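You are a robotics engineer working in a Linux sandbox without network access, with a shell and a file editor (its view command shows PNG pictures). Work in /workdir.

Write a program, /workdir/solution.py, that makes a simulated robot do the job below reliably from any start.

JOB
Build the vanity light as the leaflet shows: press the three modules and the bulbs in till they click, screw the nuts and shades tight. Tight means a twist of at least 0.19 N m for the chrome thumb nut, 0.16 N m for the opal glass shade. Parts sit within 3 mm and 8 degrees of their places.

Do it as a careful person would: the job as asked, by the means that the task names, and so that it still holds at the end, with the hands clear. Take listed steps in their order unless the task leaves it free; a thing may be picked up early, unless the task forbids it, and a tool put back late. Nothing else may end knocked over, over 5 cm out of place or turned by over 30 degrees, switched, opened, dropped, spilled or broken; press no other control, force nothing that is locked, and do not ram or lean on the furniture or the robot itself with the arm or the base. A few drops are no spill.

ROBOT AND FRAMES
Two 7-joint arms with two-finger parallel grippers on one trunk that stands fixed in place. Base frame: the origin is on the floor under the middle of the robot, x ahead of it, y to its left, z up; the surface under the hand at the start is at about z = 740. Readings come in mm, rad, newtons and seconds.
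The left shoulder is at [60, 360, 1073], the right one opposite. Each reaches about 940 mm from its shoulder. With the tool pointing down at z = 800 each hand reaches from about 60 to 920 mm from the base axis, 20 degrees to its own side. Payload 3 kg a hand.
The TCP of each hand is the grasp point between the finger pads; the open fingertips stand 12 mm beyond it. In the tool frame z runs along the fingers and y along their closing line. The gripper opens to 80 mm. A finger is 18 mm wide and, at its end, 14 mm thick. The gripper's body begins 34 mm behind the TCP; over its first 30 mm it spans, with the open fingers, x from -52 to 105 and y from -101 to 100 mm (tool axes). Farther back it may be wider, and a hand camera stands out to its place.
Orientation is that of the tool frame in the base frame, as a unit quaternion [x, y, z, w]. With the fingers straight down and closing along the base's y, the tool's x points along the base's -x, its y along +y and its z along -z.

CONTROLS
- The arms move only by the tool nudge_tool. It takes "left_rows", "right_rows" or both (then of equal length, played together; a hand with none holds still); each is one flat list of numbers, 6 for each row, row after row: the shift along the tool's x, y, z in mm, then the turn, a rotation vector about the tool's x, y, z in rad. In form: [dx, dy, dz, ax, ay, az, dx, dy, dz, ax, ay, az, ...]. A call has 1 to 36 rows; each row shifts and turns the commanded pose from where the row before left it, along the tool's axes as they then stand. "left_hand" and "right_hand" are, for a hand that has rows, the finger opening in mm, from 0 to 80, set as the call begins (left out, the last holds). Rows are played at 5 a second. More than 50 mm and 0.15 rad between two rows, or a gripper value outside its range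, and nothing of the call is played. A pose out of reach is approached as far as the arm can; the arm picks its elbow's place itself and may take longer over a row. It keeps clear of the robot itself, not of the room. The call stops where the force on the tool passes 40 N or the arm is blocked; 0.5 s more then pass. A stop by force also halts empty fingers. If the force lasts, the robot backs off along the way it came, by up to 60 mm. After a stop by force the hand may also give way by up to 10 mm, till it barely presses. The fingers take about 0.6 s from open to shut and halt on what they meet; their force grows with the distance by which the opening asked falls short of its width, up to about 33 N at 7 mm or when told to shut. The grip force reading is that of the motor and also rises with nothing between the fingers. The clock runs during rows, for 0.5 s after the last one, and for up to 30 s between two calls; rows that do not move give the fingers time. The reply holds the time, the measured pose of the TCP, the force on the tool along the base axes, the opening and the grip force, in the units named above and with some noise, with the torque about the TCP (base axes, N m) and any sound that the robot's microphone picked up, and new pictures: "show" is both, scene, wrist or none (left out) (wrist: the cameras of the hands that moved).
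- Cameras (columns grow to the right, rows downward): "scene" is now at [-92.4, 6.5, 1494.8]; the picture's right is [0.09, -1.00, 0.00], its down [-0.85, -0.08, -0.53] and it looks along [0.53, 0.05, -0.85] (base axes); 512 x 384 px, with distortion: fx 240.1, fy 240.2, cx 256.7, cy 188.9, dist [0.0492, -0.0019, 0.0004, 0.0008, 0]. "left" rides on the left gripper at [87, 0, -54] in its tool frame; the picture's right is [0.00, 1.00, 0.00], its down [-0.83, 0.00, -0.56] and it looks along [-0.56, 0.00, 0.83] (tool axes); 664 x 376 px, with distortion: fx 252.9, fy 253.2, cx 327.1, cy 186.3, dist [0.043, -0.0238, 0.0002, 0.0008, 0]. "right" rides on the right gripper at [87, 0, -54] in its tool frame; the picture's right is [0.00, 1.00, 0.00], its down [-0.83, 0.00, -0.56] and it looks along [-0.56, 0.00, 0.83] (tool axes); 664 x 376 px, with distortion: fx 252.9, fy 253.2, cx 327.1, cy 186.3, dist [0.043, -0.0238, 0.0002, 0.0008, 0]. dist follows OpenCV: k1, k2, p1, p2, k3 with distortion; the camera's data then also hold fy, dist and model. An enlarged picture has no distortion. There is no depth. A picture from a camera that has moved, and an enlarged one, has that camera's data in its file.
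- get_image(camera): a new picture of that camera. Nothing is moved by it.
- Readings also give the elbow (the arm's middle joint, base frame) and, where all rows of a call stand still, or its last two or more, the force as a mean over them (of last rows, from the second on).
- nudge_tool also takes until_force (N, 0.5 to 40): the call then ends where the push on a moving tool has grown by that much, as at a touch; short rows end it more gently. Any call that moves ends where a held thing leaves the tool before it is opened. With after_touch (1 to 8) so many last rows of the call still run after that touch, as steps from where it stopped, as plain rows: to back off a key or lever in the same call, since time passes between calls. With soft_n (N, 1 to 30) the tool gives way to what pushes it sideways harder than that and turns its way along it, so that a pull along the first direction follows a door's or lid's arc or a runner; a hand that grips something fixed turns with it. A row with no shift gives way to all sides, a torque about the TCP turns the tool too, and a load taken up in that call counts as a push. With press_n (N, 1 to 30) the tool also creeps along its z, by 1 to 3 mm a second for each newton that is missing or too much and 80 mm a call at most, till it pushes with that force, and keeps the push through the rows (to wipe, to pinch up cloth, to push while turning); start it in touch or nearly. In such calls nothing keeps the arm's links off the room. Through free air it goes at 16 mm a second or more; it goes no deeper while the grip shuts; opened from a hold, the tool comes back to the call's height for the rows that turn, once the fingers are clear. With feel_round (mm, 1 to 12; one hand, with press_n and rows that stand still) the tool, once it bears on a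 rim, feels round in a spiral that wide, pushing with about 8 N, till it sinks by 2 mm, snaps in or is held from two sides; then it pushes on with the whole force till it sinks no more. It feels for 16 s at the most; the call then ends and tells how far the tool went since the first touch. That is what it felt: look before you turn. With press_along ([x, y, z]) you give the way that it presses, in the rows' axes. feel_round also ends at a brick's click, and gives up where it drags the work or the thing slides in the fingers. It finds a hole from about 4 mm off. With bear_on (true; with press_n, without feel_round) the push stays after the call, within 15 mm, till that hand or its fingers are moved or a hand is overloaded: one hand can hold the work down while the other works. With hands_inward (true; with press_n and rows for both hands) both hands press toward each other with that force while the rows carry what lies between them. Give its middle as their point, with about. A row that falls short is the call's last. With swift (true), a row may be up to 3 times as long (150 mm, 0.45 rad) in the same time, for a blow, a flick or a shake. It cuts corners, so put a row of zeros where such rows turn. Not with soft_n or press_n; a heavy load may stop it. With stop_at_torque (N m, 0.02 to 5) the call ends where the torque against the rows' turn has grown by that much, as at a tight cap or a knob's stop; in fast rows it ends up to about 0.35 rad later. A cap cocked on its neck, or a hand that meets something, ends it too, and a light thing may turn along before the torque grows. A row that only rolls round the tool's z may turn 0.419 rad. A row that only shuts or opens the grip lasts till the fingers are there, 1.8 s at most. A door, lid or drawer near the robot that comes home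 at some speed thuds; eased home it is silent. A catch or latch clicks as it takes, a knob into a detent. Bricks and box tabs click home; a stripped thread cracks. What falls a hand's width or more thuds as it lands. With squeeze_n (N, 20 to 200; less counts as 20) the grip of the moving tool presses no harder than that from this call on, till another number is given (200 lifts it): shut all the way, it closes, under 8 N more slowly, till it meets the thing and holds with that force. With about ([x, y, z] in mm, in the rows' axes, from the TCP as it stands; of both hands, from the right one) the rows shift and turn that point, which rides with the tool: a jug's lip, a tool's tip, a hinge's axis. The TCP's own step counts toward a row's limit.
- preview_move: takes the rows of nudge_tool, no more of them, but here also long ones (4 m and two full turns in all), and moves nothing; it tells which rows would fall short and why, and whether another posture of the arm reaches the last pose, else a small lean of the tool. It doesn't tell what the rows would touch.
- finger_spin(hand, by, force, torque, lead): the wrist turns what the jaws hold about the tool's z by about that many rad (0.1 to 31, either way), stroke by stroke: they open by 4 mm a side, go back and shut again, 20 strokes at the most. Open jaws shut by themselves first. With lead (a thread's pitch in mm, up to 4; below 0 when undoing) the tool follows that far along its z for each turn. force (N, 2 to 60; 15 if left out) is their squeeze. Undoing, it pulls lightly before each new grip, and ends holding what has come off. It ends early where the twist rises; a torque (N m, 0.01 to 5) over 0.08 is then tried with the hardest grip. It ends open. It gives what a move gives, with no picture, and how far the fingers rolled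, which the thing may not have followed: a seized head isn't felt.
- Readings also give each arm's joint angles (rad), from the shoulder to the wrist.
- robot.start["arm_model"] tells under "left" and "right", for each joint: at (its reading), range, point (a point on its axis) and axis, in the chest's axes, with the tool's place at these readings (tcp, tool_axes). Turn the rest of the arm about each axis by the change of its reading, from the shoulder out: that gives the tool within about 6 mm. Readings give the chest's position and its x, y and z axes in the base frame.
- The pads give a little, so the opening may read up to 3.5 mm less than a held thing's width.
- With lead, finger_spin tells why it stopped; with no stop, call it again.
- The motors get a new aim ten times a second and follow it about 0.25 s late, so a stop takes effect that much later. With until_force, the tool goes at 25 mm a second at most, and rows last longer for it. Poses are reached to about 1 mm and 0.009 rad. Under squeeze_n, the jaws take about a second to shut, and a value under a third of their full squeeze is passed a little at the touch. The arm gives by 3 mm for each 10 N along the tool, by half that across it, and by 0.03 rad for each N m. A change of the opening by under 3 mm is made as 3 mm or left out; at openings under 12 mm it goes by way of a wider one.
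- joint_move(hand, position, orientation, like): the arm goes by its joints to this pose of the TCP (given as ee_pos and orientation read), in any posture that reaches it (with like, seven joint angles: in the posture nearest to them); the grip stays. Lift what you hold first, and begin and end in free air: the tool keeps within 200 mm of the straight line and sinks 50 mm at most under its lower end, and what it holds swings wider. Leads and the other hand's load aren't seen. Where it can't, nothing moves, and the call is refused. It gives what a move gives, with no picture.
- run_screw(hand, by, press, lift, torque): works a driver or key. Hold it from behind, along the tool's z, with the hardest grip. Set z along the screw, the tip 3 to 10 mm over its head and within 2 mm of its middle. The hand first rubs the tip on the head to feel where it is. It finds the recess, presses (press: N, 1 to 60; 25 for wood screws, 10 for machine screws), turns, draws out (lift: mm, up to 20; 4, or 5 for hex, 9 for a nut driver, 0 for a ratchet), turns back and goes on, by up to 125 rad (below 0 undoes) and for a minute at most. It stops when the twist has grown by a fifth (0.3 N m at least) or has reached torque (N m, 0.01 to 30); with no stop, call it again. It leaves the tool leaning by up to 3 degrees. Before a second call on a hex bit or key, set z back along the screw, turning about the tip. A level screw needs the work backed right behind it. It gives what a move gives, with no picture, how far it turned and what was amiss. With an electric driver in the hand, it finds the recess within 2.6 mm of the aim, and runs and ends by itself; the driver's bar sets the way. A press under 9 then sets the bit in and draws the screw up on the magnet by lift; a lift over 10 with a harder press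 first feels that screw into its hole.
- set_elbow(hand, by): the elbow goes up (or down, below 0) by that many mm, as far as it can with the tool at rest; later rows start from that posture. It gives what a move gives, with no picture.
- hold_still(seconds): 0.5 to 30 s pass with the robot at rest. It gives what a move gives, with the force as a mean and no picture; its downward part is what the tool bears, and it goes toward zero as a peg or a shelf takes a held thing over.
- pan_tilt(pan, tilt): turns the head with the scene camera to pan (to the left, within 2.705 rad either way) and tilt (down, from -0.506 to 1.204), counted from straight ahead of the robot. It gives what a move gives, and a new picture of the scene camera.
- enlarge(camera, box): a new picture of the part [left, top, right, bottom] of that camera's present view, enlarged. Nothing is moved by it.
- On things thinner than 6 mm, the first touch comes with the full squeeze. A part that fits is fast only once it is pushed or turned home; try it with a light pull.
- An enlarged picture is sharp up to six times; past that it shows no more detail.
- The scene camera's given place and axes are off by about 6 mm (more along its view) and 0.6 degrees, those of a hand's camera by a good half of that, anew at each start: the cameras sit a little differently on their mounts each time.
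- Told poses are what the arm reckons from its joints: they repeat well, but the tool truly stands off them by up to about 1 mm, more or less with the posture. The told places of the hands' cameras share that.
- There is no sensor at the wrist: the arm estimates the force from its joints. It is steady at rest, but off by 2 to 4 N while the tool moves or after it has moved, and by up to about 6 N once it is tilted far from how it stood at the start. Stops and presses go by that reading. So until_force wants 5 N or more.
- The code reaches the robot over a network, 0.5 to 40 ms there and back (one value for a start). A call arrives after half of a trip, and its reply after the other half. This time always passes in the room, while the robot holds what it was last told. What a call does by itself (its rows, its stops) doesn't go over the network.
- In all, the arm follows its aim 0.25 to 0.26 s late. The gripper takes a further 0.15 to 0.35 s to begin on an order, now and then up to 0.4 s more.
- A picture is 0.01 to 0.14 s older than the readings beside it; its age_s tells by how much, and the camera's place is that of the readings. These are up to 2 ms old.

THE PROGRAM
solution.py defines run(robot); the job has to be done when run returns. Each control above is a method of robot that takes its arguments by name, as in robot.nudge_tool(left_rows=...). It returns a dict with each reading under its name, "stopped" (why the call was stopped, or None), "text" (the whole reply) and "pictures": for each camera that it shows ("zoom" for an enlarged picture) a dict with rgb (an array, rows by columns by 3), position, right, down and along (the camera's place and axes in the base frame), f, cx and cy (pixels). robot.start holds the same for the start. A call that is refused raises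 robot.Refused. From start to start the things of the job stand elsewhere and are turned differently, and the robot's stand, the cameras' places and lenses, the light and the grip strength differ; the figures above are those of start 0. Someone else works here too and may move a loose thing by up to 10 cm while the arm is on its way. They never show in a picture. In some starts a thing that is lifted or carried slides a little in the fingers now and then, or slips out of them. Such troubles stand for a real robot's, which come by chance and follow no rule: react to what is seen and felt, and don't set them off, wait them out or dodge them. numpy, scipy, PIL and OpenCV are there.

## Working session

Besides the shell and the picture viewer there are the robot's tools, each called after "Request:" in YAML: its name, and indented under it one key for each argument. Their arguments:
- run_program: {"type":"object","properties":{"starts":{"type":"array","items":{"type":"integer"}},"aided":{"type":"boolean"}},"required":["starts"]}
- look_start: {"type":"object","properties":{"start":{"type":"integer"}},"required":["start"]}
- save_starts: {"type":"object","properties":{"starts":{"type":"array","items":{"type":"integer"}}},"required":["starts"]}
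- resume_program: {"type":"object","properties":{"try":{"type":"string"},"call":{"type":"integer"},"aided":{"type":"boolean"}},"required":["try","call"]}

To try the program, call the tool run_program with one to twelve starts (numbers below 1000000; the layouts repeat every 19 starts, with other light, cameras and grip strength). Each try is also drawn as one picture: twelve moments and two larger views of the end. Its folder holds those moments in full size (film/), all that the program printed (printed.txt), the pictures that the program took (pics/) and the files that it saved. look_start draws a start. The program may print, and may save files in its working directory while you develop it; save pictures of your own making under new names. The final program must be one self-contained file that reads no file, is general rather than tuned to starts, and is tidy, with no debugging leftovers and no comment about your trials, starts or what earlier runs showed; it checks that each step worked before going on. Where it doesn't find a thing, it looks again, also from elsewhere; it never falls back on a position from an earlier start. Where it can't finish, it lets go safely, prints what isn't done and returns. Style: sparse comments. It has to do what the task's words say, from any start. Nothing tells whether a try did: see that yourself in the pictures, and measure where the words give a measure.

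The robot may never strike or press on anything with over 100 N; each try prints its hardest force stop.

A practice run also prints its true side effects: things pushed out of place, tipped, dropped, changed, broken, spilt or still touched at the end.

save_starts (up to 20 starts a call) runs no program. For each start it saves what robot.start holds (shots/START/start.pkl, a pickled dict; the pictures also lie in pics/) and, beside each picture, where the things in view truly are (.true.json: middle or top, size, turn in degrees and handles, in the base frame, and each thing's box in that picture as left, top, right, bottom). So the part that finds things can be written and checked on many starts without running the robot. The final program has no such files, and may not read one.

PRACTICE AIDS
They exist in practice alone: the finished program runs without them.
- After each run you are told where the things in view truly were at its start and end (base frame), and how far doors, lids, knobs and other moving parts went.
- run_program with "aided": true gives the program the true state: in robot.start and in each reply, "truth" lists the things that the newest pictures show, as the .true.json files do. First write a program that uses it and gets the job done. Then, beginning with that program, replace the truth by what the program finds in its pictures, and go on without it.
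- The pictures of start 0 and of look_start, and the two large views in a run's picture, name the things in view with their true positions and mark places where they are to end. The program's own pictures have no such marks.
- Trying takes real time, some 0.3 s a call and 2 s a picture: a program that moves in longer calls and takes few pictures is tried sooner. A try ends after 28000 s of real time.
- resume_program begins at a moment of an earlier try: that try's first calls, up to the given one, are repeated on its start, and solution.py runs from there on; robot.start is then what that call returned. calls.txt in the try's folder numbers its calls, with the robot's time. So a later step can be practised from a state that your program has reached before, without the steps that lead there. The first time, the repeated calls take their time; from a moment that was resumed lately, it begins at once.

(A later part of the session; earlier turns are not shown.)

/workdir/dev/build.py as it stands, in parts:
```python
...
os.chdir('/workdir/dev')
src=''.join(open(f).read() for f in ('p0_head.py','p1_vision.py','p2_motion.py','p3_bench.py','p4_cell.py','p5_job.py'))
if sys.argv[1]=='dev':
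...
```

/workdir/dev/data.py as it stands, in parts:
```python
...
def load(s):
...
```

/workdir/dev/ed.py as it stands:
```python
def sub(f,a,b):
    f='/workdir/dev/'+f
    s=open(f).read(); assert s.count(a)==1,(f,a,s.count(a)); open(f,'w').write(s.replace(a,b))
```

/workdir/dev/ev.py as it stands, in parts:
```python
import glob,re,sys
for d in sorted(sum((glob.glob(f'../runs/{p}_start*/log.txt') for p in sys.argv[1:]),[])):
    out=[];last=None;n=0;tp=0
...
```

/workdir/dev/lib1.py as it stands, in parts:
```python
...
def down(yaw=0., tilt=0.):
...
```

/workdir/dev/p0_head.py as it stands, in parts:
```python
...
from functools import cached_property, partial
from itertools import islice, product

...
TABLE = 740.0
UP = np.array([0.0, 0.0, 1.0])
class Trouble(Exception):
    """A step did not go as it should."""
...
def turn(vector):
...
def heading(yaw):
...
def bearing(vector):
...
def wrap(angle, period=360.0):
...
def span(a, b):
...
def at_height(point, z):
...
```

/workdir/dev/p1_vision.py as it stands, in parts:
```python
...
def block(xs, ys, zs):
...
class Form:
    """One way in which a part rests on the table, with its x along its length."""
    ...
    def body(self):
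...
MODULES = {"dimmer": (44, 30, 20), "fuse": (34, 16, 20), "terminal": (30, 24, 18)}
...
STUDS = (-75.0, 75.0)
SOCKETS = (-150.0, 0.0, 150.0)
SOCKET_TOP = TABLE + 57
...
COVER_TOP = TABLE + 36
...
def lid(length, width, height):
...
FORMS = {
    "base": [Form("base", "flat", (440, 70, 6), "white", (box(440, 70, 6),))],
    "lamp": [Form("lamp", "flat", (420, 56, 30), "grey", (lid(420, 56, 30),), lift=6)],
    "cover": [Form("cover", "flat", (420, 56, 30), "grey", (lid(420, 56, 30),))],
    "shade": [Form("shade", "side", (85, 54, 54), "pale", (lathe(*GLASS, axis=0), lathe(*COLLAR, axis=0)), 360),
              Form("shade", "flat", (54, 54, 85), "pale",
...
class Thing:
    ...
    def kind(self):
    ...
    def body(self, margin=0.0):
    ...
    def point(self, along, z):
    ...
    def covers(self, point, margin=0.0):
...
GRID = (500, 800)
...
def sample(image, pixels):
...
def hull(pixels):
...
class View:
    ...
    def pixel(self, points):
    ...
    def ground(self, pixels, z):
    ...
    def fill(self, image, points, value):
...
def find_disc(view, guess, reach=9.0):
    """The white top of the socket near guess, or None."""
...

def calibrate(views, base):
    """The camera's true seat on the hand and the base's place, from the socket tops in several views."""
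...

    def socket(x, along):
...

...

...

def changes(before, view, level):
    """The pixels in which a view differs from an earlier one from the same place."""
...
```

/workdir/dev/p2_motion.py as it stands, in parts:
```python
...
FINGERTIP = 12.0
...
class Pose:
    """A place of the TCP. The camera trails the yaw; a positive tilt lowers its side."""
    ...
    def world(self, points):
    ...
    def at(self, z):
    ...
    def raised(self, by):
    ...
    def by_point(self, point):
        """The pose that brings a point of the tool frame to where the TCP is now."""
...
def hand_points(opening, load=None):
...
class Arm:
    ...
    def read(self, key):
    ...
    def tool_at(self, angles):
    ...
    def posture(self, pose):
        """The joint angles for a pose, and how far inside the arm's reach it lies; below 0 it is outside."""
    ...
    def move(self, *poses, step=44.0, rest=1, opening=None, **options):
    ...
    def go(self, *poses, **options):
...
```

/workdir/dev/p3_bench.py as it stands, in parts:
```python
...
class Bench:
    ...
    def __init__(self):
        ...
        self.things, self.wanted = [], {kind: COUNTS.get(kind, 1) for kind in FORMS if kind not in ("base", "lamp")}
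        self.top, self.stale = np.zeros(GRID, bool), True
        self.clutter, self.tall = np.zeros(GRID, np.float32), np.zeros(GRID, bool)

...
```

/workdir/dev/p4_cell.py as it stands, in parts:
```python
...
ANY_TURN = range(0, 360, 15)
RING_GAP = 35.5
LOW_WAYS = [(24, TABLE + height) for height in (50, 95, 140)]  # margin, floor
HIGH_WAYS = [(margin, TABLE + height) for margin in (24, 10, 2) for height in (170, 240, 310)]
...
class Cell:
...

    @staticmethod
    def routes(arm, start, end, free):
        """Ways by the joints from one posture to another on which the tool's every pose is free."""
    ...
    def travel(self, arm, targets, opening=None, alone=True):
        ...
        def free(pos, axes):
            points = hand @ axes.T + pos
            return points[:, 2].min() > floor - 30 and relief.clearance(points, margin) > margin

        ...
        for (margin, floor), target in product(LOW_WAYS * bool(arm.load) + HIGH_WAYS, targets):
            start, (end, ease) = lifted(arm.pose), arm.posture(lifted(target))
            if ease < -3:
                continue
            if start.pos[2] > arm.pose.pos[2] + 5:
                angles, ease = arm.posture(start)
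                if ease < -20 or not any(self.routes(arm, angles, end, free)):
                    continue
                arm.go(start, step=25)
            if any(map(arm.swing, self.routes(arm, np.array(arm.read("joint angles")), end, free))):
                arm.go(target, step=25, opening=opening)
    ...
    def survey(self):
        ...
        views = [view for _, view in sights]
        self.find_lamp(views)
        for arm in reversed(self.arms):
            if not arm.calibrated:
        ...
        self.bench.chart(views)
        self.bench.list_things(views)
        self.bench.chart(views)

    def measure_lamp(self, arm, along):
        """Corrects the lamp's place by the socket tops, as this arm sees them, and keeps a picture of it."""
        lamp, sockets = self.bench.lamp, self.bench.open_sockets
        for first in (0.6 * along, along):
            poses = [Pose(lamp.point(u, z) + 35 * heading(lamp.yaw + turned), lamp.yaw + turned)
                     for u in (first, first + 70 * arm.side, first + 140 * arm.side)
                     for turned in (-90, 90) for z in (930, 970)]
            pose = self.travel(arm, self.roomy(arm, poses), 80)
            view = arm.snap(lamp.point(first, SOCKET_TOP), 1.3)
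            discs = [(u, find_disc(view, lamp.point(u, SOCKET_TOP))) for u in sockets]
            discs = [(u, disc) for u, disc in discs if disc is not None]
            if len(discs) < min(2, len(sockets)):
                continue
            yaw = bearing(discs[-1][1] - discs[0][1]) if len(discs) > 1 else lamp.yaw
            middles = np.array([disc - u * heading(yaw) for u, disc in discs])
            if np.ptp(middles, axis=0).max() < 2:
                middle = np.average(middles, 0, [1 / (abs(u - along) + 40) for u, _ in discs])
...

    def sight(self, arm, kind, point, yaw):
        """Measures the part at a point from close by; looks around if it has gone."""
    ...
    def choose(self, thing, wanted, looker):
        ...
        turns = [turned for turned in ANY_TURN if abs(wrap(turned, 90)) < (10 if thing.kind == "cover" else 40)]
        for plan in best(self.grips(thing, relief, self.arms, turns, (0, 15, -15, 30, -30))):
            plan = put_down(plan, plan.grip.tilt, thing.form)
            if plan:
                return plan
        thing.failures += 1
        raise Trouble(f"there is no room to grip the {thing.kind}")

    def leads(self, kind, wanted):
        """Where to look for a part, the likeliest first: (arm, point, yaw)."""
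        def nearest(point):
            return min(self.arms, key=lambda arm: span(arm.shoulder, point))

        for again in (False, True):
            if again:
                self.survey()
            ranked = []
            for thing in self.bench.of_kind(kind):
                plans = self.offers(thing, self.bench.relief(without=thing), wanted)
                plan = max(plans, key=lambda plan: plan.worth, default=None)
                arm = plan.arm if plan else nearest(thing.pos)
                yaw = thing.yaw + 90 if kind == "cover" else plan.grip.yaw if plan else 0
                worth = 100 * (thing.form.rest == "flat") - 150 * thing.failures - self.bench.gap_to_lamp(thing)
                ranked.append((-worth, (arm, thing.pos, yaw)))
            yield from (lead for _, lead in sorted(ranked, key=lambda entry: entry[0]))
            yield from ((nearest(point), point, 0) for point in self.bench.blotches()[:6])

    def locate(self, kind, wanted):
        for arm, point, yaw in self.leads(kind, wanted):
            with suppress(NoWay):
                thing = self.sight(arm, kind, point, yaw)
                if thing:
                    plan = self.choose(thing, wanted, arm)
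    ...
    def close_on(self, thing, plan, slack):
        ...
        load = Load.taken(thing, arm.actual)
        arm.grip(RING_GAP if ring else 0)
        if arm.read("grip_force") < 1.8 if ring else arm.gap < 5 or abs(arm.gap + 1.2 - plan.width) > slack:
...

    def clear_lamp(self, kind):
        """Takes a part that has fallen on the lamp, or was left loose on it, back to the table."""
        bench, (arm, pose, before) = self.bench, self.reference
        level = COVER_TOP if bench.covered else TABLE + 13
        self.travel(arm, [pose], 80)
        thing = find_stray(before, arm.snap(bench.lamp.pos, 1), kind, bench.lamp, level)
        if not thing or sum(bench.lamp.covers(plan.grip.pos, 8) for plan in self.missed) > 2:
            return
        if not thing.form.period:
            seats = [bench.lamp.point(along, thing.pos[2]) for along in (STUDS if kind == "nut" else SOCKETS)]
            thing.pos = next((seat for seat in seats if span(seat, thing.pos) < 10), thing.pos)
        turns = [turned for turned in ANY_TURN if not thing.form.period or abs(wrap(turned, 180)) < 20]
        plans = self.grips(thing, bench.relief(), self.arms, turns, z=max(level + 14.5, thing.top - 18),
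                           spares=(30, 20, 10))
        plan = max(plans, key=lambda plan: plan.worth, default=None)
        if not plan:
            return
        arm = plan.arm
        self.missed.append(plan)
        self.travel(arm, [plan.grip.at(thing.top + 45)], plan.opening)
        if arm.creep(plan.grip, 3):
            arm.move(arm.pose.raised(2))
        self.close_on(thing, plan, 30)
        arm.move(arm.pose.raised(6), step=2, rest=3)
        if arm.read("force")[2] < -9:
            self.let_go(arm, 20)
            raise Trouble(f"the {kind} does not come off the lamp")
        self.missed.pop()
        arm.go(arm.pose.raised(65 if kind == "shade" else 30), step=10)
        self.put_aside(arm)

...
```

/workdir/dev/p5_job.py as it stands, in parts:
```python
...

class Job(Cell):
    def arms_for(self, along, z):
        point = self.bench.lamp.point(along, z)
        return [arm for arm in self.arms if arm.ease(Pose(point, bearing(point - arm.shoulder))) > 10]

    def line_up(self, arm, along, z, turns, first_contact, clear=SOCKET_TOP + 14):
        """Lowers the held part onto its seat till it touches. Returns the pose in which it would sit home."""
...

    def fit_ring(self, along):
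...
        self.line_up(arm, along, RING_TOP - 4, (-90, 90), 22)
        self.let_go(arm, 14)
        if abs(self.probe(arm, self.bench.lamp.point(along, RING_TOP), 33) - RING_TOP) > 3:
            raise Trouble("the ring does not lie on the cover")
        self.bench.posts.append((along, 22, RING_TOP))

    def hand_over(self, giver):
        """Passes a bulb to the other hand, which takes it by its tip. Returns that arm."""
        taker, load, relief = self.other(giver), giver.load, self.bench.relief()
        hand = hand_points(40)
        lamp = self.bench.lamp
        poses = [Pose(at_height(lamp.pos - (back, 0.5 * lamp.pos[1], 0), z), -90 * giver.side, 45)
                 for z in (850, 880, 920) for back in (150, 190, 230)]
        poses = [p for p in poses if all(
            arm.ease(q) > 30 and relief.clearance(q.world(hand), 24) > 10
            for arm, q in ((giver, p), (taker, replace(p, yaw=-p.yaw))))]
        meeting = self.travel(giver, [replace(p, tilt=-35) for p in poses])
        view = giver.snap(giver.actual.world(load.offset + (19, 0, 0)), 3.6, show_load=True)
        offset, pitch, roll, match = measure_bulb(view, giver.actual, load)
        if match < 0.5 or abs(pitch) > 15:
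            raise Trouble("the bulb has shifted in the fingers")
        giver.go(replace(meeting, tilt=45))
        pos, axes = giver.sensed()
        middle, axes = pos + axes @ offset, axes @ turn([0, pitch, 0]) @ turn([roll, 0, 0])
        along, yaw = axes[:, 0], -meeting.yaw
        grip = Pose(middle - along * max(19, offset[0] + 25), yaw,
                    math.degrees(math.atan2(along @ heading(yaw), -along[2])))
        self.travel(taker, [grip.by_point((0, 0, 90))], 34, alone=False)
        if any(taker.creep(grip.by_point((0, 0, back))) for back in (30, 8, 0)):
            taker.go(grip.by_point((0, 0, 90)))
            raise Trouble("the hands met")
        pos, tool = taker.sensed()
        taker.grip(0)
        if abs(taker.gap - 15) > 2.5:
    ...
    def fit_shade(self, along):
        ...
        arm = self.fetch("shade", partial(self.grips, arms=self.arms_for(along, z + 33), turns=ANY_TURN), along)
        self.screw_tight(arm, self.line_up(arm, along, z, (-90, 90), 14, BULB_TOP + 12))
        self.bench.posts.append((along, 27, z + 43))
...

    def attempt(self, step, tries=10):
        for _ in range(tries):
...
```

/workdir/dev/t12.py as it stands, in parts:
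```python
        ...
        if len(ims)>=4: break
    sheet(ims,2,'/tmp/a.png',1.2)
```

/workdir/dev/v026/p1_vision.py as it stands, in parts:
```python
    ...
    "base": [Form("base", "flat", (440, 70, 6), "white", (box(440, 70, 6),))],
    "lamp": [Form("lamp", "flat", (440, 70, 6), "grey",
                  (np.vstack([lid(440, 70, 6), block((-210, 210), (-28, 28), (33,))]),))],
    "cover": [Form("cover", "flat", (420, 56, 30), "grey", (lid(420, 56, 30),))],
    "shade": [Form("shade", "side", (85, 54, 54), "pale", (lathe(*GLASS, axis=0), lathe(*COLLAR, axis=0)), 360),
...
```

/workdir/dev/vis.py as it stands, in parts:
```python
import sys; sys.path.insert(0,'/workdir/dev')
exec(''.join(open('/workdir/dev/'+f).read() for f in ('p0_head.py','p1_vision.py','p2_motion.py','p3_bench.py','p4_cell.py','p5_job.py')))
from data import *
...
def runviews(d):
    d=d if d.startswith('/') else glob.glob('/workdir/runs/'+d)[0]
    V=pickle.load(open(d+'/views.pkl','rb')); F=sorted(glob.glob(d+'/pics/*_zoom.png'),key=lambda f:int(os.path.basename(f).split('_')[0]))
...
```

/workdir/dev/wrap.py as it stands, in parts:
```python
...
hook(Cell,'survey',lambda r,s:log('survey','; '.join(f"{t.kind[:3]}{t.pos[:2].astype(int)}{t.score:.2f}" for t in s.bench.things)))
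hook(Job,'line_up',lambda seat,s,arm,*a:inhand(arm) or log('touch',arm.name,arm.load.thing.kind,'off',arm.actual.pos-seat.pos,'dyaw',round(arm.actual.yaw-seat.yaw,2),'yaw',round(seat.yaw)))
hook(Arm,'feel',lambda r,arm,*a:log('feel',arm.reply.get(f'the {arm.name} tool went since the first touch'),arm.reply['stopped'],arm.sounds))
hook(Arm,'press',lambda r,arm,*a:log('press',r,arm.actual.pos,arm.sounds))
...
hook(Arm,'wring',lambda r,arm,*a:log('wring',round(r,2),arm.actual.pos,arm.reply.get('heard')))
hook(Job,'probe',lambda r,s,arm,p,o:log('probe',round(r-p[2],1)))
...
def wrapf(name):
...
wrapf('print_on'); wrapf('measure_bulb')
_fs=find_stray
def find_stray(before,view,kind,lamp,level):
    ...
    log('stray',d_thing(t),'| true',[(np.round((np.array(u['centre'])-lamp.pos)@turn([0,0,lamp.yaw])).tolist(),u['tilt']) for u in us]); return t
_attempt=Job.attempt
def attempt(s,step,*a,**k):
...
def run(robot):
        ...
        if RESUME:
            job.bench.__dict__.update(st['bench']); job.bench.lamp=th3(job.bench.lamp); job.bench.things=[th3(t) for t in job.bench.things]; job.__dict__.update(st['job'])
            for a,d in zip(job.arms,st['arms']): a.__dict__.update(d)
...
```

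```bash
cd /workdir/dev && cat > /tmp/e4.py <<'E'
import sys; sys.path.insert(0,'/workdir/dev')
from ed import sub
sub('p1_vision.py','''    "lamp": [Form("lamp", "flat", (420, 56, 30), "grey", (lid(420, 56, 30),), lift=6)],
''','''    "lamp": [Form("lamp", "flat", (440, 70, 6), "grey",
                  (np.vstack([lid(440, 70, 6), block((-210, 210), (-28, 28), (33,))]),))],
''')
sub('p1_vision.py','''def calibrate(views, base):''','''def find_sockets(view, lamp, sockets, along, reach):
    """The lamp as the tops of its open sockets place it, most exactly at along; or None."""
    discs = [(u, find_disc(view, lamp.point(u, SOCKET_TOP), reach)) for u in sockets]
    discs = [(u, disc) for u, disc in discs if disc is not None]
    for count in range(len(discs), min(2, len(sockets)) - 1, -1):
        for some in combinations(discs, count):
            yaw = bearing(some[-1][1] - some[0][1]) if count > 1 else lamp.yaw
            middles = np.array([disc - u * heading(yaw) for u, disc in some])
            if np.ptp(middles, axis=0).max() < 2:
                middle = np.average(middles, 0, [1 / (abs(u - along) + 40) for u, _ in some])
                return replace(lamp, pos=at_height(middle, lamp.pos[2]), yaw=yaw)
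    return None


def calibrate(views, base):''')
sub('p0_head.py','import islice, product','import combinations, islice, product')
a=open('/workdir/dev/p1_vision.py').read()
i=a.index('def changes(')
a=a[:i]+'''def changes(before, then, view, lamp, level):
    """The pixels in which a view of the lamp differs from an earlier one, taken when it stood at then."""
    points = view.ground(np.dstack(np.indices(view.valid.shape)[::-1]), level)
    earlier = before.pixel((points - lamp.pos) @ turn([0, 0, lamp.yaw - then.yaw]) + then.pos)
    changed = np.zeros(view.valid.shape, bool)
    for tone, slack in (("red", 0.1), ("blue", 0.1), ("light", 0.15)):
        old, new = sample(getattr(before, tone), earlier), getattr(view, tone)
        changed |= (new > cv2.dilate(old, None) + slack) | (new < cv2.erode(old, None) - slack)
    changed &= (view.valid > 0) & (sample(before.valid, earlier) > 0.9)
    return cv2.morphologyEx(np.uint8(changed), cv2.MORPH_OPEN, np.ones((3, 3), np.uint8))


def find_stray(view, changed, kind, lamp, level):
    """The part on the lamp, at about a level, that best accounts for the changed pixels; or None."""
    count, labels = cv2.connectedComponents(cv2.dilate(changed, None, iterations=5))
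    found = []
    for label in range(1, count):
        blob = np.zeros_like(changed)
        cv2.fillConvexPoly(blob, hull(np.argwhere(changed * (labels == label))[:, ::-1]).astype(np.int32), 1)
        middle = np.argwhere(blob).mean(0)[::-1]
        for form in FORMS[kind]:
            for yaw in range(0, 180, 3 if form.size[0] > 200 else 15) if form.period else [0]:
                thing = Thing(form, view.ground(middle, level + form.size[2] / 2), yaw)
                if lamp.covers(thing.pos, 8):
                    shape = np.zeros_like(changed)
                    view.fill(shape, thing.body(), 1)
                    found.append(replace(thing, score=(shape & blob).sum() / (shape | blob).sum()))
    return max((thing for thing in found if thing.score > 0.3), key=lambda thing: thing.score, default=None)
'''
open('/workdir/dev/p1_vision.py','w').write(a)
E
python3 /tmp/e4.py; cat > t14.py <<'E'
from vis import *
def pairs(pat):
    for d in sorted(glob.glob('/workdir/runs/'+pat)):
        V=runviews(d); ref=None; seen=0
        for n,v in V.items():
            if v['tag'][-1]=='measure_lamp': ref=v; seen=0
            if v['tag'][-1]=='clear_lamp' and seen<2: seen+=1; yield d,n,ref,v
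ims=[]
for d,n,ref,v in pairs(sys.argv[1]):
    log=open(d+'/log.txt').read(); 
    import re
    line=re.search(r'\[%d t\d+\] stray (.*)'%n,log)[1]
    steps=[m for m in re.finditer(r'\[(\d+) t\d+\] ===== fit_(\w+)\(?(.*?)[,)\s]',log) if int(m[1])<=n]; k=steps[-1][2]; k=steps[-1][3].strip("'") if k=='module' else k
    then=Thing(FORMS['base'][0],*ref['lamp']); w=view(v); lamp=find_sockets(w,then,SOCKETS,0,12) or then
    level=TABLE+13 if k in MODULES or k=='cover' else COVER_TOP
    ch=changes(view(ref),then,w,lamp,level); t=find_stray(w,ch,k,lamp,level)
    loc=lambda p: np.round((np.array(p)-lamp.pos)@turn([0,0,lamp.yaw])).astype(int).tolist()
    print(d[-7:],n,k,(lamp.pos-then.pos)[:2].round(1),t and (t.form.rest,loc(t.pos),round(t.score,2)),[(loc(u['centre']),u['tilt']) for u in v['truth'] if kind(u)==k and lamp.covers(np.array(u['centre']),20)])
    if len(sys.argv)>2 and str(n) in sys.argv[2:]:
        img=rgb(v); img[ch>0]=img[ch>0]*0.5+(127,0,127); ims.append(img)
if ims: sheet(ims,2,'/tmp/a.png',1)
E
python3 t14.py '027_*' 290 76 348 584
```

```text
start36 363 ring [-0.1  0. ] ('flat', [3, 0, 37], np.float64(0.74)) [([-151, -1, 37], 0), ([2, 1, 52], 32)]
start36 373 ring [-0.2 -0.1] None [([-151, -1, 37], 0)]
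start36 424 ring [-0.2 -0.1] ('flat', [2, 0, 37], np.float64(0.71)) [([-150, 1, 37], 0), ([1, 1, 51], 20)]
start36 438 ring [-0.4 -0. ] ('flat', [1, -1, 37], np.float64(0.75)) [([-150, 1, 37], 0), ([0, -2, 52], 24)]
start37 367 ring [-0.3 -0.1] ('flat', [-151, 2, 37], np.float64(0.67)) [([-149, 0, 50], 16)]
start37 377 ring [-1.3 -0.2] None []
start37 433 ring [-0.1 -0.3] ('flat', [-151, 1, 37], np.float64(0.68)) [([-152, 0, 52], 26)]
start37 447 ring [ 0.1 -0.2] None []
start37 552 ring [ 0.1 -0.2] ('flat', [-1, 1, 37], np.float64(0.71)) [([-1, 1, 51], 20), ([-150, 1, 37], 0)]
start37 561 ring [-0.1 -0.1] None [([-150, 0, 37], 0)]
start38 76 dimmer [ 0.2 -0.1] None []
start38 348 nut [-0.1 -0.3] ('flat', [36, 4, 41], np.float64(0.78)) [([34, 3, 41], 0), ([-76, -1, 41], 0)]
start38 484 ring [-0.  -0.2] ('flat', [-132, 13, 37], np.float64(0.78)) [([-131, 16, 49], 37)]
start38 574 ring [0.2 0.1] ('flat', [23, 5, 37], np.float64(0.81)) [([22, 7, 49], 37), ([-151, -1, 37], 0)]
start38 584 ring [-9.3  9. ] ('flat', [3, 5, 37], np.float64(0.44)) [([2, 4, 52], 48), ([-151, 0, 37], 0)]
start38 761 ring [-0.5 -0.3] ('flat', [10, 10, 37], np.float64(0.83)) [([4, 5, 52], 47), ([-150, 0, 37], 0), ([9, 15, 52], 47)]
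start39 455 ring [ 0.1 -0. ] ('flat', [-2, -1, 37], np.float64(0.75)) [([-150, -1, 37], 0), ([-1, -1, 52], 26)]
start39 465 ring [ 0.2 -0.1] None [([-150, -1, 37], 0)]
start39 541 ring [-0.   0.4] ('flat', [-2, 1, 37], np.float64(0.71)) [([-151, -1, 37], 0), ([-70, -49, 19], 90), ([-2, 1, 52], 24)]
start39 551 ring [-0.1  0.3] None [([-151, -1, 37], 0), ([-70, -49, 19], 90)]
start39 659 ring [-0.1  0.3] ('flat', [-4, 0, 37], np.float64(0.79)) [([-150, -1, 37], 0), ([-69, -49, 19], 90), ([-3, 0, 52], 145)]
start39 669 ring [-0.1  0.2] ('flat', [-7, 0, 37], np.float64(0.8)) [([-150, -1, 37], 0), ([-69, -49, 19], 90), ([-5, -1, 52], 135)]
start40 400 ring [ 0.2 -0.2] ('flat', [-148, 1, 37], np.float64(0.71)) [([-146, -1, 52], 40)]
start40 416 ring [-0.1 -0.3] None []
start40 470 ring [-0.  -0.3] ('flat', [-148, 1, 37], np.float64(0.69)) [([-147, -1, 52], 36)]
start40 486 ring [ 0.1 -0.5] None []
start40 561 ring [-0.1 -0.2] ('flat', [-148, 1, 37], np.float64(0.68)) [([-146, 1, 52], 36)]
start40 571 ring [ 0.3 -0.2] ('flat', [-135, -38, 37], np.float64(0.59)) [([-144, -46, 15], 42)]
start41 433 ring [-0.2  0. ] ('flat', [148, 0, 37], np.float64(0.69)) [([148, -2, 52], 34), ([1, 0, 37], 0), ([-149, 1, 37], 0)]
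start41 443 ring [0. 0.] ('flat', [144, -6, 37], np.float64(0.76)) [([143, -6, 51], 47), ([1, 1, 37], 0), ([-149, 1, 37], 0)]
start42 394 ring [-0.2 -0.2] ('flat', [-148, 1, 37], np.float64(0.68)) [([-147, 0, 52], 34)]
start42 404 ring [-0.2 -0.2] ('flat', [-151, 3, 37], np.float64(0.67)) [([-150, 4, 52], 37)]
start43 290 nut [-0.3 -0. ] ('flat', [-99, 24, 41], np.float64(0.87)) [([-102, 24, 41], 0)]
start44 372 ring [-0.3 -0.2] ('flat', [-152, 1, 37], np.float64(0.72)) [([-153, -2, 52], 38)]
start44 382 ring [-1.2 -0. ] None []
start44 457 ring [-0.1 -0.3] ('flat', [-152, 1, 37], np.float64(0.69)) [([-152, -1, 52], 33), ([-44, -50, 9], 23)]
start44 467 ring [-0.5 -0.2] None [([-43, -50, 4], 10)]
start44 655 ring [ 0.1 -0.2] ('flat', [-16, -12, 37], np.float64(0.39)) [([-149, 0, 37], 0), ([-2, 2, 52], 34)]
start44 665 ring [  2.  -10.1] None [([-148, 1, 37], 0), ([-6, 0, 52], 49)]
start44 806 ring [-0.2 -0.1] ('flat', [-16, -1, 37], np.float64(0.76)) [([-19, 0, 51], 47), ([-8, 0, 52], 47)]
start45 405 ring [-0.  -0.1] ('flat', [-152, 2, 37], np.float64(0.7)) [([-152, 0, 52], 31)]
start45 421 ring [-0.2  0.2] None []
start45 476 ring [ 0.  -0.4] ('flat', [-151, -3, 37], np.float64(0.79)) [([-152, -5, 52], 43)]
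start45 492 ring [-2.3 -0.7] ('flat', [-150, -8, 37], np.float64(0.67)) [([-151, -7, 52], 50)]
```

```bash
cd /workdir/dev && cat > /tmp/e5.py <<'E'
import sys; sys.path.insert(0,'/workdir/dev')
from ed import sub
sub('p4_cell.py','''            return points[:, 2].min() > floor - 30 and relief''','''            return points[:, 2].min() > min(floor - 30, TABLE + 130) and relief''')
sub('p4_cell.py','''            start, (end, ease) = lifted(arm.pose), arm.posture(lifted(target))
            if ease < -3:
                continue
            if start.pos[2] > arm.pose.pos[2] + 5:
                angles, ease = arm.posture(start)
                if ease < -20 or not any(self.routes(arm, angles, end, free)):
                    continue
                arm.go(start, step=25)
''','''            end, ease = arm.posture(lifted(target))
            if ease < -3 or not free(*arm.tool_at(end)):
                continue
            if lifted(arm.pose).pos[2] > arm.pose.pos[2] + 5 and arm.move(lifted(arm.pose), step=25):
                raise Trouble(f"the {arm.name} hand met something as it rose")
''')
sub('p4_cell.py','''        self.find_lamp(views)
        for arm in reversed''','''        if self.bench.lamp_astray:
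            self.find_lamp(views)
        for arm in reversed''')
sub('p4_cell.py','''        self.bench.list_things(views)
        self.bench.chart(views)
''','''        self.bench.list_things(views)
        self.bench.chart(views)
        self.bench.stale = self.bench.lamp_astray = False
''')
sub('p3_bench.py','''        self.top, self.stale = np.zeros(GRID, bool), True
''','''        self.top, self.stale, self.lamp_astray = np.zeros(GRID, bool), True, True
''')
a=open('/workdir/dev/p4_cell.py').read()
i,j=a.index('    def measure_lamp('),a.index('    def sight(')
a=a[:i]+'''    def measure_lamp(self, arm, along):
        """Corrects the lamp's place by the socket tops, as this arm sees them, and keeps a picture of it."""
        bench, lamp = self.bench, self.bench.lamp
        for first, reach in ((0.6 * along, 9), (along, 30)):
            poses = [Pose(lamp.point(u, z) + 35 * heading(lamp.yaw + turned), lamp.yaw + turned)
                     for u in (first, first + 70 * arm.side, first + 140 * arm.side)
                     for turned in (-90, 90) for z in (930, 970)]
            pose = self.travel(arm, self.roomy(arm, poses), 80)
            found = find_sockets(arm.snap(lamp.point(first, SOCKET_TOP), 1.3), lamp, bench.open_sockets, along, reach)
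            if found:
                bench.lamp, self.reference = found, (arm, pose, arm.snap(lamp.pos, 1), found)
                return
        bench.stale = bench.lamp_astray = True
        raise Trouble("the sockets are not where they were")

'''+a[j:]
i=a.index('    def clear_lamp(')
a=a[:i]+'''    def stray(self, kind):
        """A part that lies on the lamp or against it and did not when the lamp was last measured; or None."""
        bench, (arm, pose, before, then) = self.bench, self.reference
        self.travel(arm, [pose], 80)
        view = arm.snap(bench.lamp.pos, 1)
        bench.lamp = find_sockets(view, bench.lamp, bench.open_sockets, 0, 14) or bench.lamp
        level = COVER_TOP if bench.covered else TABLE + 13
        changed = changes(before, then, view, bench.lamp, level)
        return (find_stray(view, changed, kind, level, partial(bench.lamp.covers, margin=-3))
                or find_stray(view, changed, kind, TABLE, partial(bench.lamp.covers, margin=25)))

    def take_away(self, thing):
        """Moves a part whose place is only roughly known to a free part of the table."""
        turns = [turned for turned in ANY_TURN if not thing.form.period or abs(wrap(turned, 180)) < 20]
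        z = max(thing.top - thing.form.size[2] + 14.5, thing.top - 18)
        plans = self.grips(thing, self.bench.relief(), self.arms, turns, z=z, spares=(30, 20, 10))
        plan = max(plans, key=lambda plan: plan.worth, default=None)
        if not plan:
            return
        arm = plan.arm
        self.missed.append(plan)
        self.travel(arm, [plan.grip.at(thing.top + 45)], plan.opening)
        if arm.creep(plan.grip, 3):
            arm.move(arm.pose.raised(2))
        self.close_on(thing, plan, 30)
        arm.move(arm.pose.raised(6), step=2, rest=3)
        if arm.read("force")[2] < -9:
            self.let_go(arm, 20)
            raise Trouble(f"the {thing.kind} does not come off the lamp")
        self.missed.pop()
        arm.go(arm.pose.raised(65 if thing.kind == "shade" else 30), step=10)
        self.put_aside(arm)
'''
open('/workdir/dev/p4_cell.py','w').write(a)
sub('p4_cell.py','''        thing.failures += 1
        raise Trouble(f"there is no room to grip the {thing.kind}")
''','''        thing.failures += 1
        self.shove(thing, wanted, relief)
        raise Trouble(f"there was no room to grip the {thing.kind}")

    def shove(self, thing, wanted, relief):
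        """Pushes a thing with shut fingers to where there is room to grip it."""
        fingers, body, options = hand_points(0), thing.body(), []
        for way, length in product(range(0, 360, 15), (50, 90)):
            step = heading(thing.yaw + way)
            if any(relief.clearance(body + UP * 6 + step * by, 2) < 0 for by in np.arange(25, length + 1, 12)):
                continue
            behind = at_height(thing.pos - step * (np.max((thing.pos - body) @ step) + 20),
                               TABLE + max(14, thing.form.size[2] / 2 + 6))
            for arm, turned in product(self.arms, range(0, 360, 90)):
                poses = [Pose(behind + step * by, thing.yaw + way + turned) for by in np.linspace(0, length + 8, 5)]
                room = min(relief.room(pose.world(fingers)) for pose in poses)
                if room > 2 and min(arm.ease(poses[0]), arm.ease(poses[-1])) > 10:
                    worth = min(room, 10) - length / 20 - abs(wrap(way, 180)) / 10 - span(arm.shoulder, behind) / 100
                    options.append((worth, arm, poses, replace(thing, pos=thing.pos + step * length)))
        for _, arm, poses, after in sorted(options, key=lambda option: -option[0])[:40]:
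            if self.bench.bears(after.body(30)) and any(plan.room > 4 for plan in self.offers(after, relief, wanted)):
                self.travel(arm, [poses[0].at(thing.top + 30)], 0)
                if not arm.creep(poses[0]):
                    arm.creep(poses[-1], 4, 12)
                    thing.pos = after.pos
                return
''')
sub('p4_cell.py','''        for plan in best(self.grips(thing, relief, self.arms, turns, (0, 15, -15, 30, -30))):
''','''        for plan in best(self.grips(thing, relief, self.arms, turns, (0, 15, -15, 30, -30))):
''')
sub('p4_cell.py','RING_GAP = 35.5\n','RING_CARRIED, RING_EASED = 35.0, 39.7\n')
sub('p4_cell.py','arm.grip(RING_GAP if ring','arm.grip(RING_CARRIED if ring')
sub('p1_vision.py','''def find_stray(view, changed, kind, lamp, level):
    """The part on the lamp, at about a level, that best accounts for the changed pixels; or None."""''','''def find_stray(view, changed, kind, level, within):
    """The part, resting at a level within some area, that best accounts for the changed pixels; or None."""''')
sub('p1_vision.py','if lamp.covers(thing.pos, 8):','if within(thing.pos):')
# ---- job
a=open('/workdir/dev/p5_job.py').read()
i,j=a.index('    def line_up('),a.index('    @staticmethod\n    def shortfall')
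a=a[:i]+'''    def hover(self, arm, along, z, turns, clear=SOCKET_TOP + 14):
        """Brings the held part over its seat. Returns the pose in which it would sit home."""
        lamp = self.bench.lamp
        seats = [Pose(lamp.point(along, z), lamp.yaw + turned).by_point(arm.load.offset) for turned in turns]
        seats.sort(key=lambda seat: abs(wrap(seat.yaw - arm.pose.yaw)) - 6 * min(arm.ease(seat), 40))
        above = clear - z + np.ptp(arm.load.points[:, 2]) / 2
        return self.travel(arm, [seat.raised(above) for seat in seats]).raised(-above)

    @staticmethod
    def lower(arm, seat, first_contact):
        """Lowers the held part onto its seat till it touches."""
        arm.sounds.clear()
        for height, step in ((first_contact + 10, 5), (first_contact + 6, 2), (first_contact + 3, 2), (-4, 2)):
            if seat.pos[2] + height < arm.pose.pos[2] and arm.creep(seat.raised(height), step):
                break

    def line_up(self, arm, along, z, turns, first_contact, **options):
        seat = self.hover(arm, along, z, turns, **options)
        self.lower(arm, seat, first_contact)
        return seat

'''+a[j:]
a=a.replace('14, BULB_TOP + 12))','14, clear=BULB_TOP + 12))')
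i,j=a.index('    def fit_ring('),a.index('    def hand_over(')
a=a[:i]+'''    def fit_ring(self, along):
        if along in self.sealed:
            return
        arm = self.fetch("ring", partial(self.grips, arms=self.arms_for(along, RING_TOP), turns=ANY_TURN), along)
        seat = self.hover(arm, along, RING_TOP - 4, (-90, 90))
        arm.creep(seat.raised(28), 2)
        # Squeezed, the ring is too oval for the socket.
        arm.load = None
        arm.grip(RING_EASED)
        self.lower(arm, seat, 22)
        self.let_go(arm, 14)
        if not self.seal(arm, along):
            raise Trouble("the ring does not lie on the cover")

    def seal(self, arm, along):
        """Whether a ring lies around a socket. One that hangs on its top is first rubbed down."""
        point = self.bench.lamp.point(along, RING_TOP)
        height = self.probe(arm, point, 33)
        for _ in range(2):
            if height > RING_TOP + 10:
                self.rub(arm, point)
                height = self.probe(arm, point, 33)
        if abs(height - RING_TOP) < 3:
            self.sealed.append(along)
            self.bench.posts.append((along, 22, RING_TOP))
        return along in self.sealed

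    def rub(self, arm, point):
        pose = Pose(at_height(point, SOCKET_TOP + 8 + FINGERTIP), arm.pose.yaw + 90)
        arm.go(pose.raised(25), opening=10, rest=3)
        arm.creep(pose, 2, 12)
        arm.feel(7, 8)
        arm.go(pose.raised(25), step=15)

'''+a[j:]
a=a.replace('''class Job(Cell):
''','''class Job(Cell):
    def __init__(self, robot):
        super().__init__(robot)
        self.sealed = []

''')
i=a.index('    def attempt(')
a=a[:i]+'''    def clear_lamp(self, kind):
        """Deals with a part that has fallen on the lamp or was left loose on it."""
        thing, lamp = self.stray(kind), self.bench.lamp
        if not thing or sum(lamp.covers(plan.grip.pos, 25) for plan in self.missed) > 2:
            return
        for along in {"nut": STUDS, "ring": SOCKETS, "shade": SOCKETS}.get(kind, ()):
            seat = lamp.point(along, thing.pos[2])
            if thing.form.rest == "flat" and span(seat, thing.pos) < 10:
                thing.pos = seat
                if kind == "ring" and along not in self.sealed:
                    arm = min(self.arms, key=lambda arm: span(arm.shoulder, seat))
                    poses = [Pose(at_height(seat, SOCKET_TOP + 45), lamp.yaw + turned) for turned in (-90, 90)]
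                    self.travel(arm, self.roomy(arm, poses))
                    if self.seal(arm, along):
                        return
        self.take_away(thing)

    def recover(self):
        """Puts down whatever is held, clears the lamp of what was lost, and looks at the table afresh if need be."""
        for arm in self.arms:
            if arm.load:
                self.put_aside(arm)
        if self.carried:
            self.bench.stale = True
            self.clear_lamp(self.carried)
            self.carried = None
        if self.bench.stale:
            self.survey()

'''+a[i:]
open('/workdir/dev/p5_job.py','w').write(a)
sub('wrap.py',"for nm in ('hand_over','read_label','put_down','recover','overview','clear_lamp'): hook(Job if nm=='hand_over' else Cell,nm)","for nm in ('hand_over','read_label','put_down','recover','overview','clear_lamp'): hook(Job if nm in('hand_over','recover','clear_lamp') else Cell,nm)\nhook(Cell,'shove',lambda r,s,t,*a:log('PRINT shove',d_thing(t)))\nhook(Job,'rub',lambda r,s,arm,p:log('PRINT rub'))")
a=open('/workdir/dev/wrap.py').read()
i,j=a.index('_fs=find_stray'),a.index('_attempt=Job')
a=a[:i]+'''def near_lamp(kind):
    lamp=G.job.bench.lamp
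    return [(np.round((np.array(u['centre'])-lamp.pos)@turn([0,0,lamp.yaw])).astype(int).tolist(),u['tilt']) for u in G.truth if NAME.get(u['name'].split()[-1])==kind and lamp.covers(np.array(u['centre']),35)]
hook(Cell,'stray',lambda t,s,kind:log('stray',d_thing(t),'| true',near_lamp(kind)))
'''+a[j:]
a=a.replace("hook(Job,'line_up',lambda seat,s,arm,*a:inhand(arm) or log('touch',arm.name,arm.load.thing.kind,","_lower=Job.lower\nJob.lower=staticmethod(lambda arm,seat,*a:_lower(arm,seat,*a) or inhand(arm) or log('touch',arm.name,arm.load.thing.kind if arm.load else f'ring {arm.gap}',")
a=a.replace("'yaw',round(seat.yaw)))\n","'yaw',round(seat.yaw)))\n")
a=a.replace("log('probe',round(r-p[2],1))","log('probe',round(r-p[2],1),near_lamp('ring') if o==33 else '')")
a=a.replace("job.bench.lamp=th3(job.bench.lamp);","job.bench.lamp_astray=False; job.bench.lamp=th3(job.bench.lamp);")
open('/workdir/dev/wrap.py','w').write(a)
E
python3 /tmp/e5.py && cat > x2.py <<'E'

def EXTRA(job):
    import random
    rnd=random.Random(SEED)
    hover=Job.hover
    def hv(s,arm,along,z,turns,**k):
        seat=hover(s,arm,along,z,turns,**k)
        if arm.load.thing.kind!='ring': return seat
        d=heading(rnd.uniform(0,360))*rnd.uniform(3,6)
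        arm.creep(replace(seat,pos=seat.pos+d).raised(20),2); arm.load=None; arm.grip(55); arm.go(arm.pose.raised(40))
        log('PRINT offset',d,near_lamp('ring'))
        ok=s.seal(arm,along); log('PRINT sealed',ok,near_lamp('ring'))
        if not ok: s.sealed.append(along)
        s.carried=None
        raise Trouble('test')
    Job.hover=hv
SEED=1
E
./build.py dev only=ring resume=/workdir/runs/027_start42/state_359.pkl extra=x2.py
```

```text
1864 lines
```

Request:
resume_program:
  try: "027_start42"
  call: 359
  aided: true

```text
start 42: the program ran to its end; ended at 994 s after 93 calls; force stops 0; side effects: none; picture: runs/028_start42/film.png
truly, at the start (base frame, mm): lamp base middle [551.0, -102.0, 768.0], turned -92.0 degrees; chrome cover middle [411.0, -63.0, 755.0], turned 77.0 degrees; black seal ring middle [682.0, -25.0, 753.0], turned -103.0 degrees; black seal ring middle [666.0, -97.0, 753.0], turned -103.0 degrees; black seal ring middle [650.0, -169.0, 753.0], turned -103.0 degrees; black dimmer module middle [676.0, -398.0, 750.0], turned -119.0 degrees; red fuse carrier middle [463.0, -543.0, 748.0], turned 64.0 degrees; blue terminal block middle [394.0, -515.0, 749.0], turned 66.0 degrees; chrome thumb nut middle [410.0, -326.0, 748.0], turned -61.0 degrees; chrome thumb nut middle [669.0, 86.0, 748.0], turned 120.0 degrees; capsule bulb middle [607.0, -582.0, 748.0], turned -106.0 degrees; capsule bulb middle [648.0, -308.0, 748.0], turned -122.0 degrees; capsule bulb middle [416.0, -398.0, 748.0], turned 89.0 degrees; opal glass shade middle [811.0, 143.0, 767.0], turned -50.0 degrees; opal glass shade middle [726.0, 294.0, 767.0], turned 134.0 degrees; opal glass shade middle [495.0, 262.0, 767.0],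 turned 106.0 degrees
truly, at the end (base frame, mm): lamp base middle [549.0, -101.0, 768.0], turned -92.0 degrees; chrome cover middle [548.0, -101.0, 761.0], turned 88.0 degrees; black seal ring middle [544.0, 49.0, 795.0], turned -98.0 degrees; black seal ring middle [549.0, -107.0, 795.0], turned -142.0 degrees; black seal ring middle [544.0, -244.0, 795.0], turned -172.0 degrees; black dimmer module middle [550.0, -59.0, 758.0], turned -92.0 degrees; chrome thumb nut middle [551.0, -26.0, 784.0], turned -42.0 degrees; chrome thumb nut middle [546.0, -176.0, 784.0], turned 114.0 degrees; capsule bulb middle [607.0, -582.0, 748.0], turned -106.0 degrees; capsule bulb middle [648.0, -308.0, 748.0], turned -122.0 degrees; capsule bulb middle [416.0, -398.0, 748.0], turned 89.0 degrees; opal glass shade middle [811.0, 143.0, 767.0], turned -50.0 degrees; opal glass shade middle [726.0, 294.0, 767.0], turned 134.0 degrees; opal glass shade middle [495.0, 262.0, 767.0], turned 106.0 degrees
test; trying again
test; trying again
test; trying again
the vanity light is built
```

```bash
cd /workdir/dev; wc -l p*.py; ./L 028_start42 | head -120
```

```text
   58 p0_head.py
  501 p1_vision.py
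  297 p2_motion.py
  171 p3_bench.py
  421 p4_cell.py
  267 p5_job.py
 1715 total
[0 t0] ===== fit_ring(-150.0,) cpu 1
[7 t866] sight right ring flat [ 649.7 -167.6  753. ] yaw -3.2 sc 0.97 err [-0.3  1.4  0. ] 0.0
[7 t866] plan right [ 649.7 -167.6  759. ] y57 t0 open 60.0 room 6 ease 80 -> None
[12 t871] lamp [549.5 -99.9] 87.84 true ([549.0, -101.0, 768.0], -92.0)
[19 t882] picked ring gap 35.2 4.3 offset [ 0.3 -0.   5.6]
[25 t892] PRINT offset [3.7 4.1 0. ] [([-145, -3, 52], 47)]
[29 t898] probe 4.0 [([-144, 0, 52], 48)]
[29 t898] PRINT sealed False [([-144, 0, 52], 48)]
[29 t898] PRINT test; trying again
[29 t898] ===== fit_ring(0.0,) cpu 2
[33 t904] sight right ring flat [674.6 -98.4 753. ] yaw 5.1 sc 0.96 err [-0.4  0.6  0. ] 0.0
[33 t904] plan right [674.6 -98.4 762.8] y20 t0 open 60.0 room 6 ease 99 -> None
[38 t910] lamp [548.8 -99.7] 87.82 true ([549.0, -101.0, 768.0], -92.0)
[45 t920] picked ring gap 33.3 4.3 offset [ 0.1  0.  10.3]
[51 t928] PRINT offset [ 0.3 -3.8  0. ] [([-6, -1, 52], 39), ([-144, -1, 52], 48)]
[55 t934] probe 7.2 [([-7, 0, 52], 43), ([-144, -1, 52], 48)]
[55 t934] PRINT sealed False [([-7, 0, 52], 43), ([-144, -1, 52], 48)]
[55 t934] PRINT test; trying again
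[55 t934] ===== fit_ring(150.0,) cpu 3
[59 t940] sight right ring flat [695.3 -24.7 753. ] yaw -4.0 sc 0.91 err [0.3 1.3 0. ] 0.0
[59 t940] plan right [695.3 -24.7 762.8] y-4 t0 open 60.0 room 4 ease 67 -> None
[64 t947] lamp [548.2 -99.7] 87.87 true ([549.0, -101.0, 768.0], -92.0)
[71 t956] picked ring gap 35.9 2.7 offset [0.2 0.  9.8]
[77 t965] PRINT offset [-4.3  0.1  0. ] [([153, 6, 52], 48), ([-7, -1, 52], 43), ([-144, -1, 52], 48)]
[80 t970] probe 20.4 [([153, 5, 51], 47), ([-7, -1, 52], 43), ([-144, -1, 52], 48)]
[83 t980] feel [0.7, -0.8, -5.6] it sank and bears again, or is held from two sides []
[84 t981] PRINT rub
[88 t987] probe 5.5 [([148, 10, 52], 47), ([-7, -1, 52], 43), ([-144, -1, 52], 48)]
[88 t987] PRINT sealed False [([148, 10, 52], 47), ([-7, -1, 52], 43), ([-144, -1, 52], 48)]
[88 t987] PRINT test; trying again
[93 t994] PRINT the vanity light is built
[93 t994] END cpu 3
```

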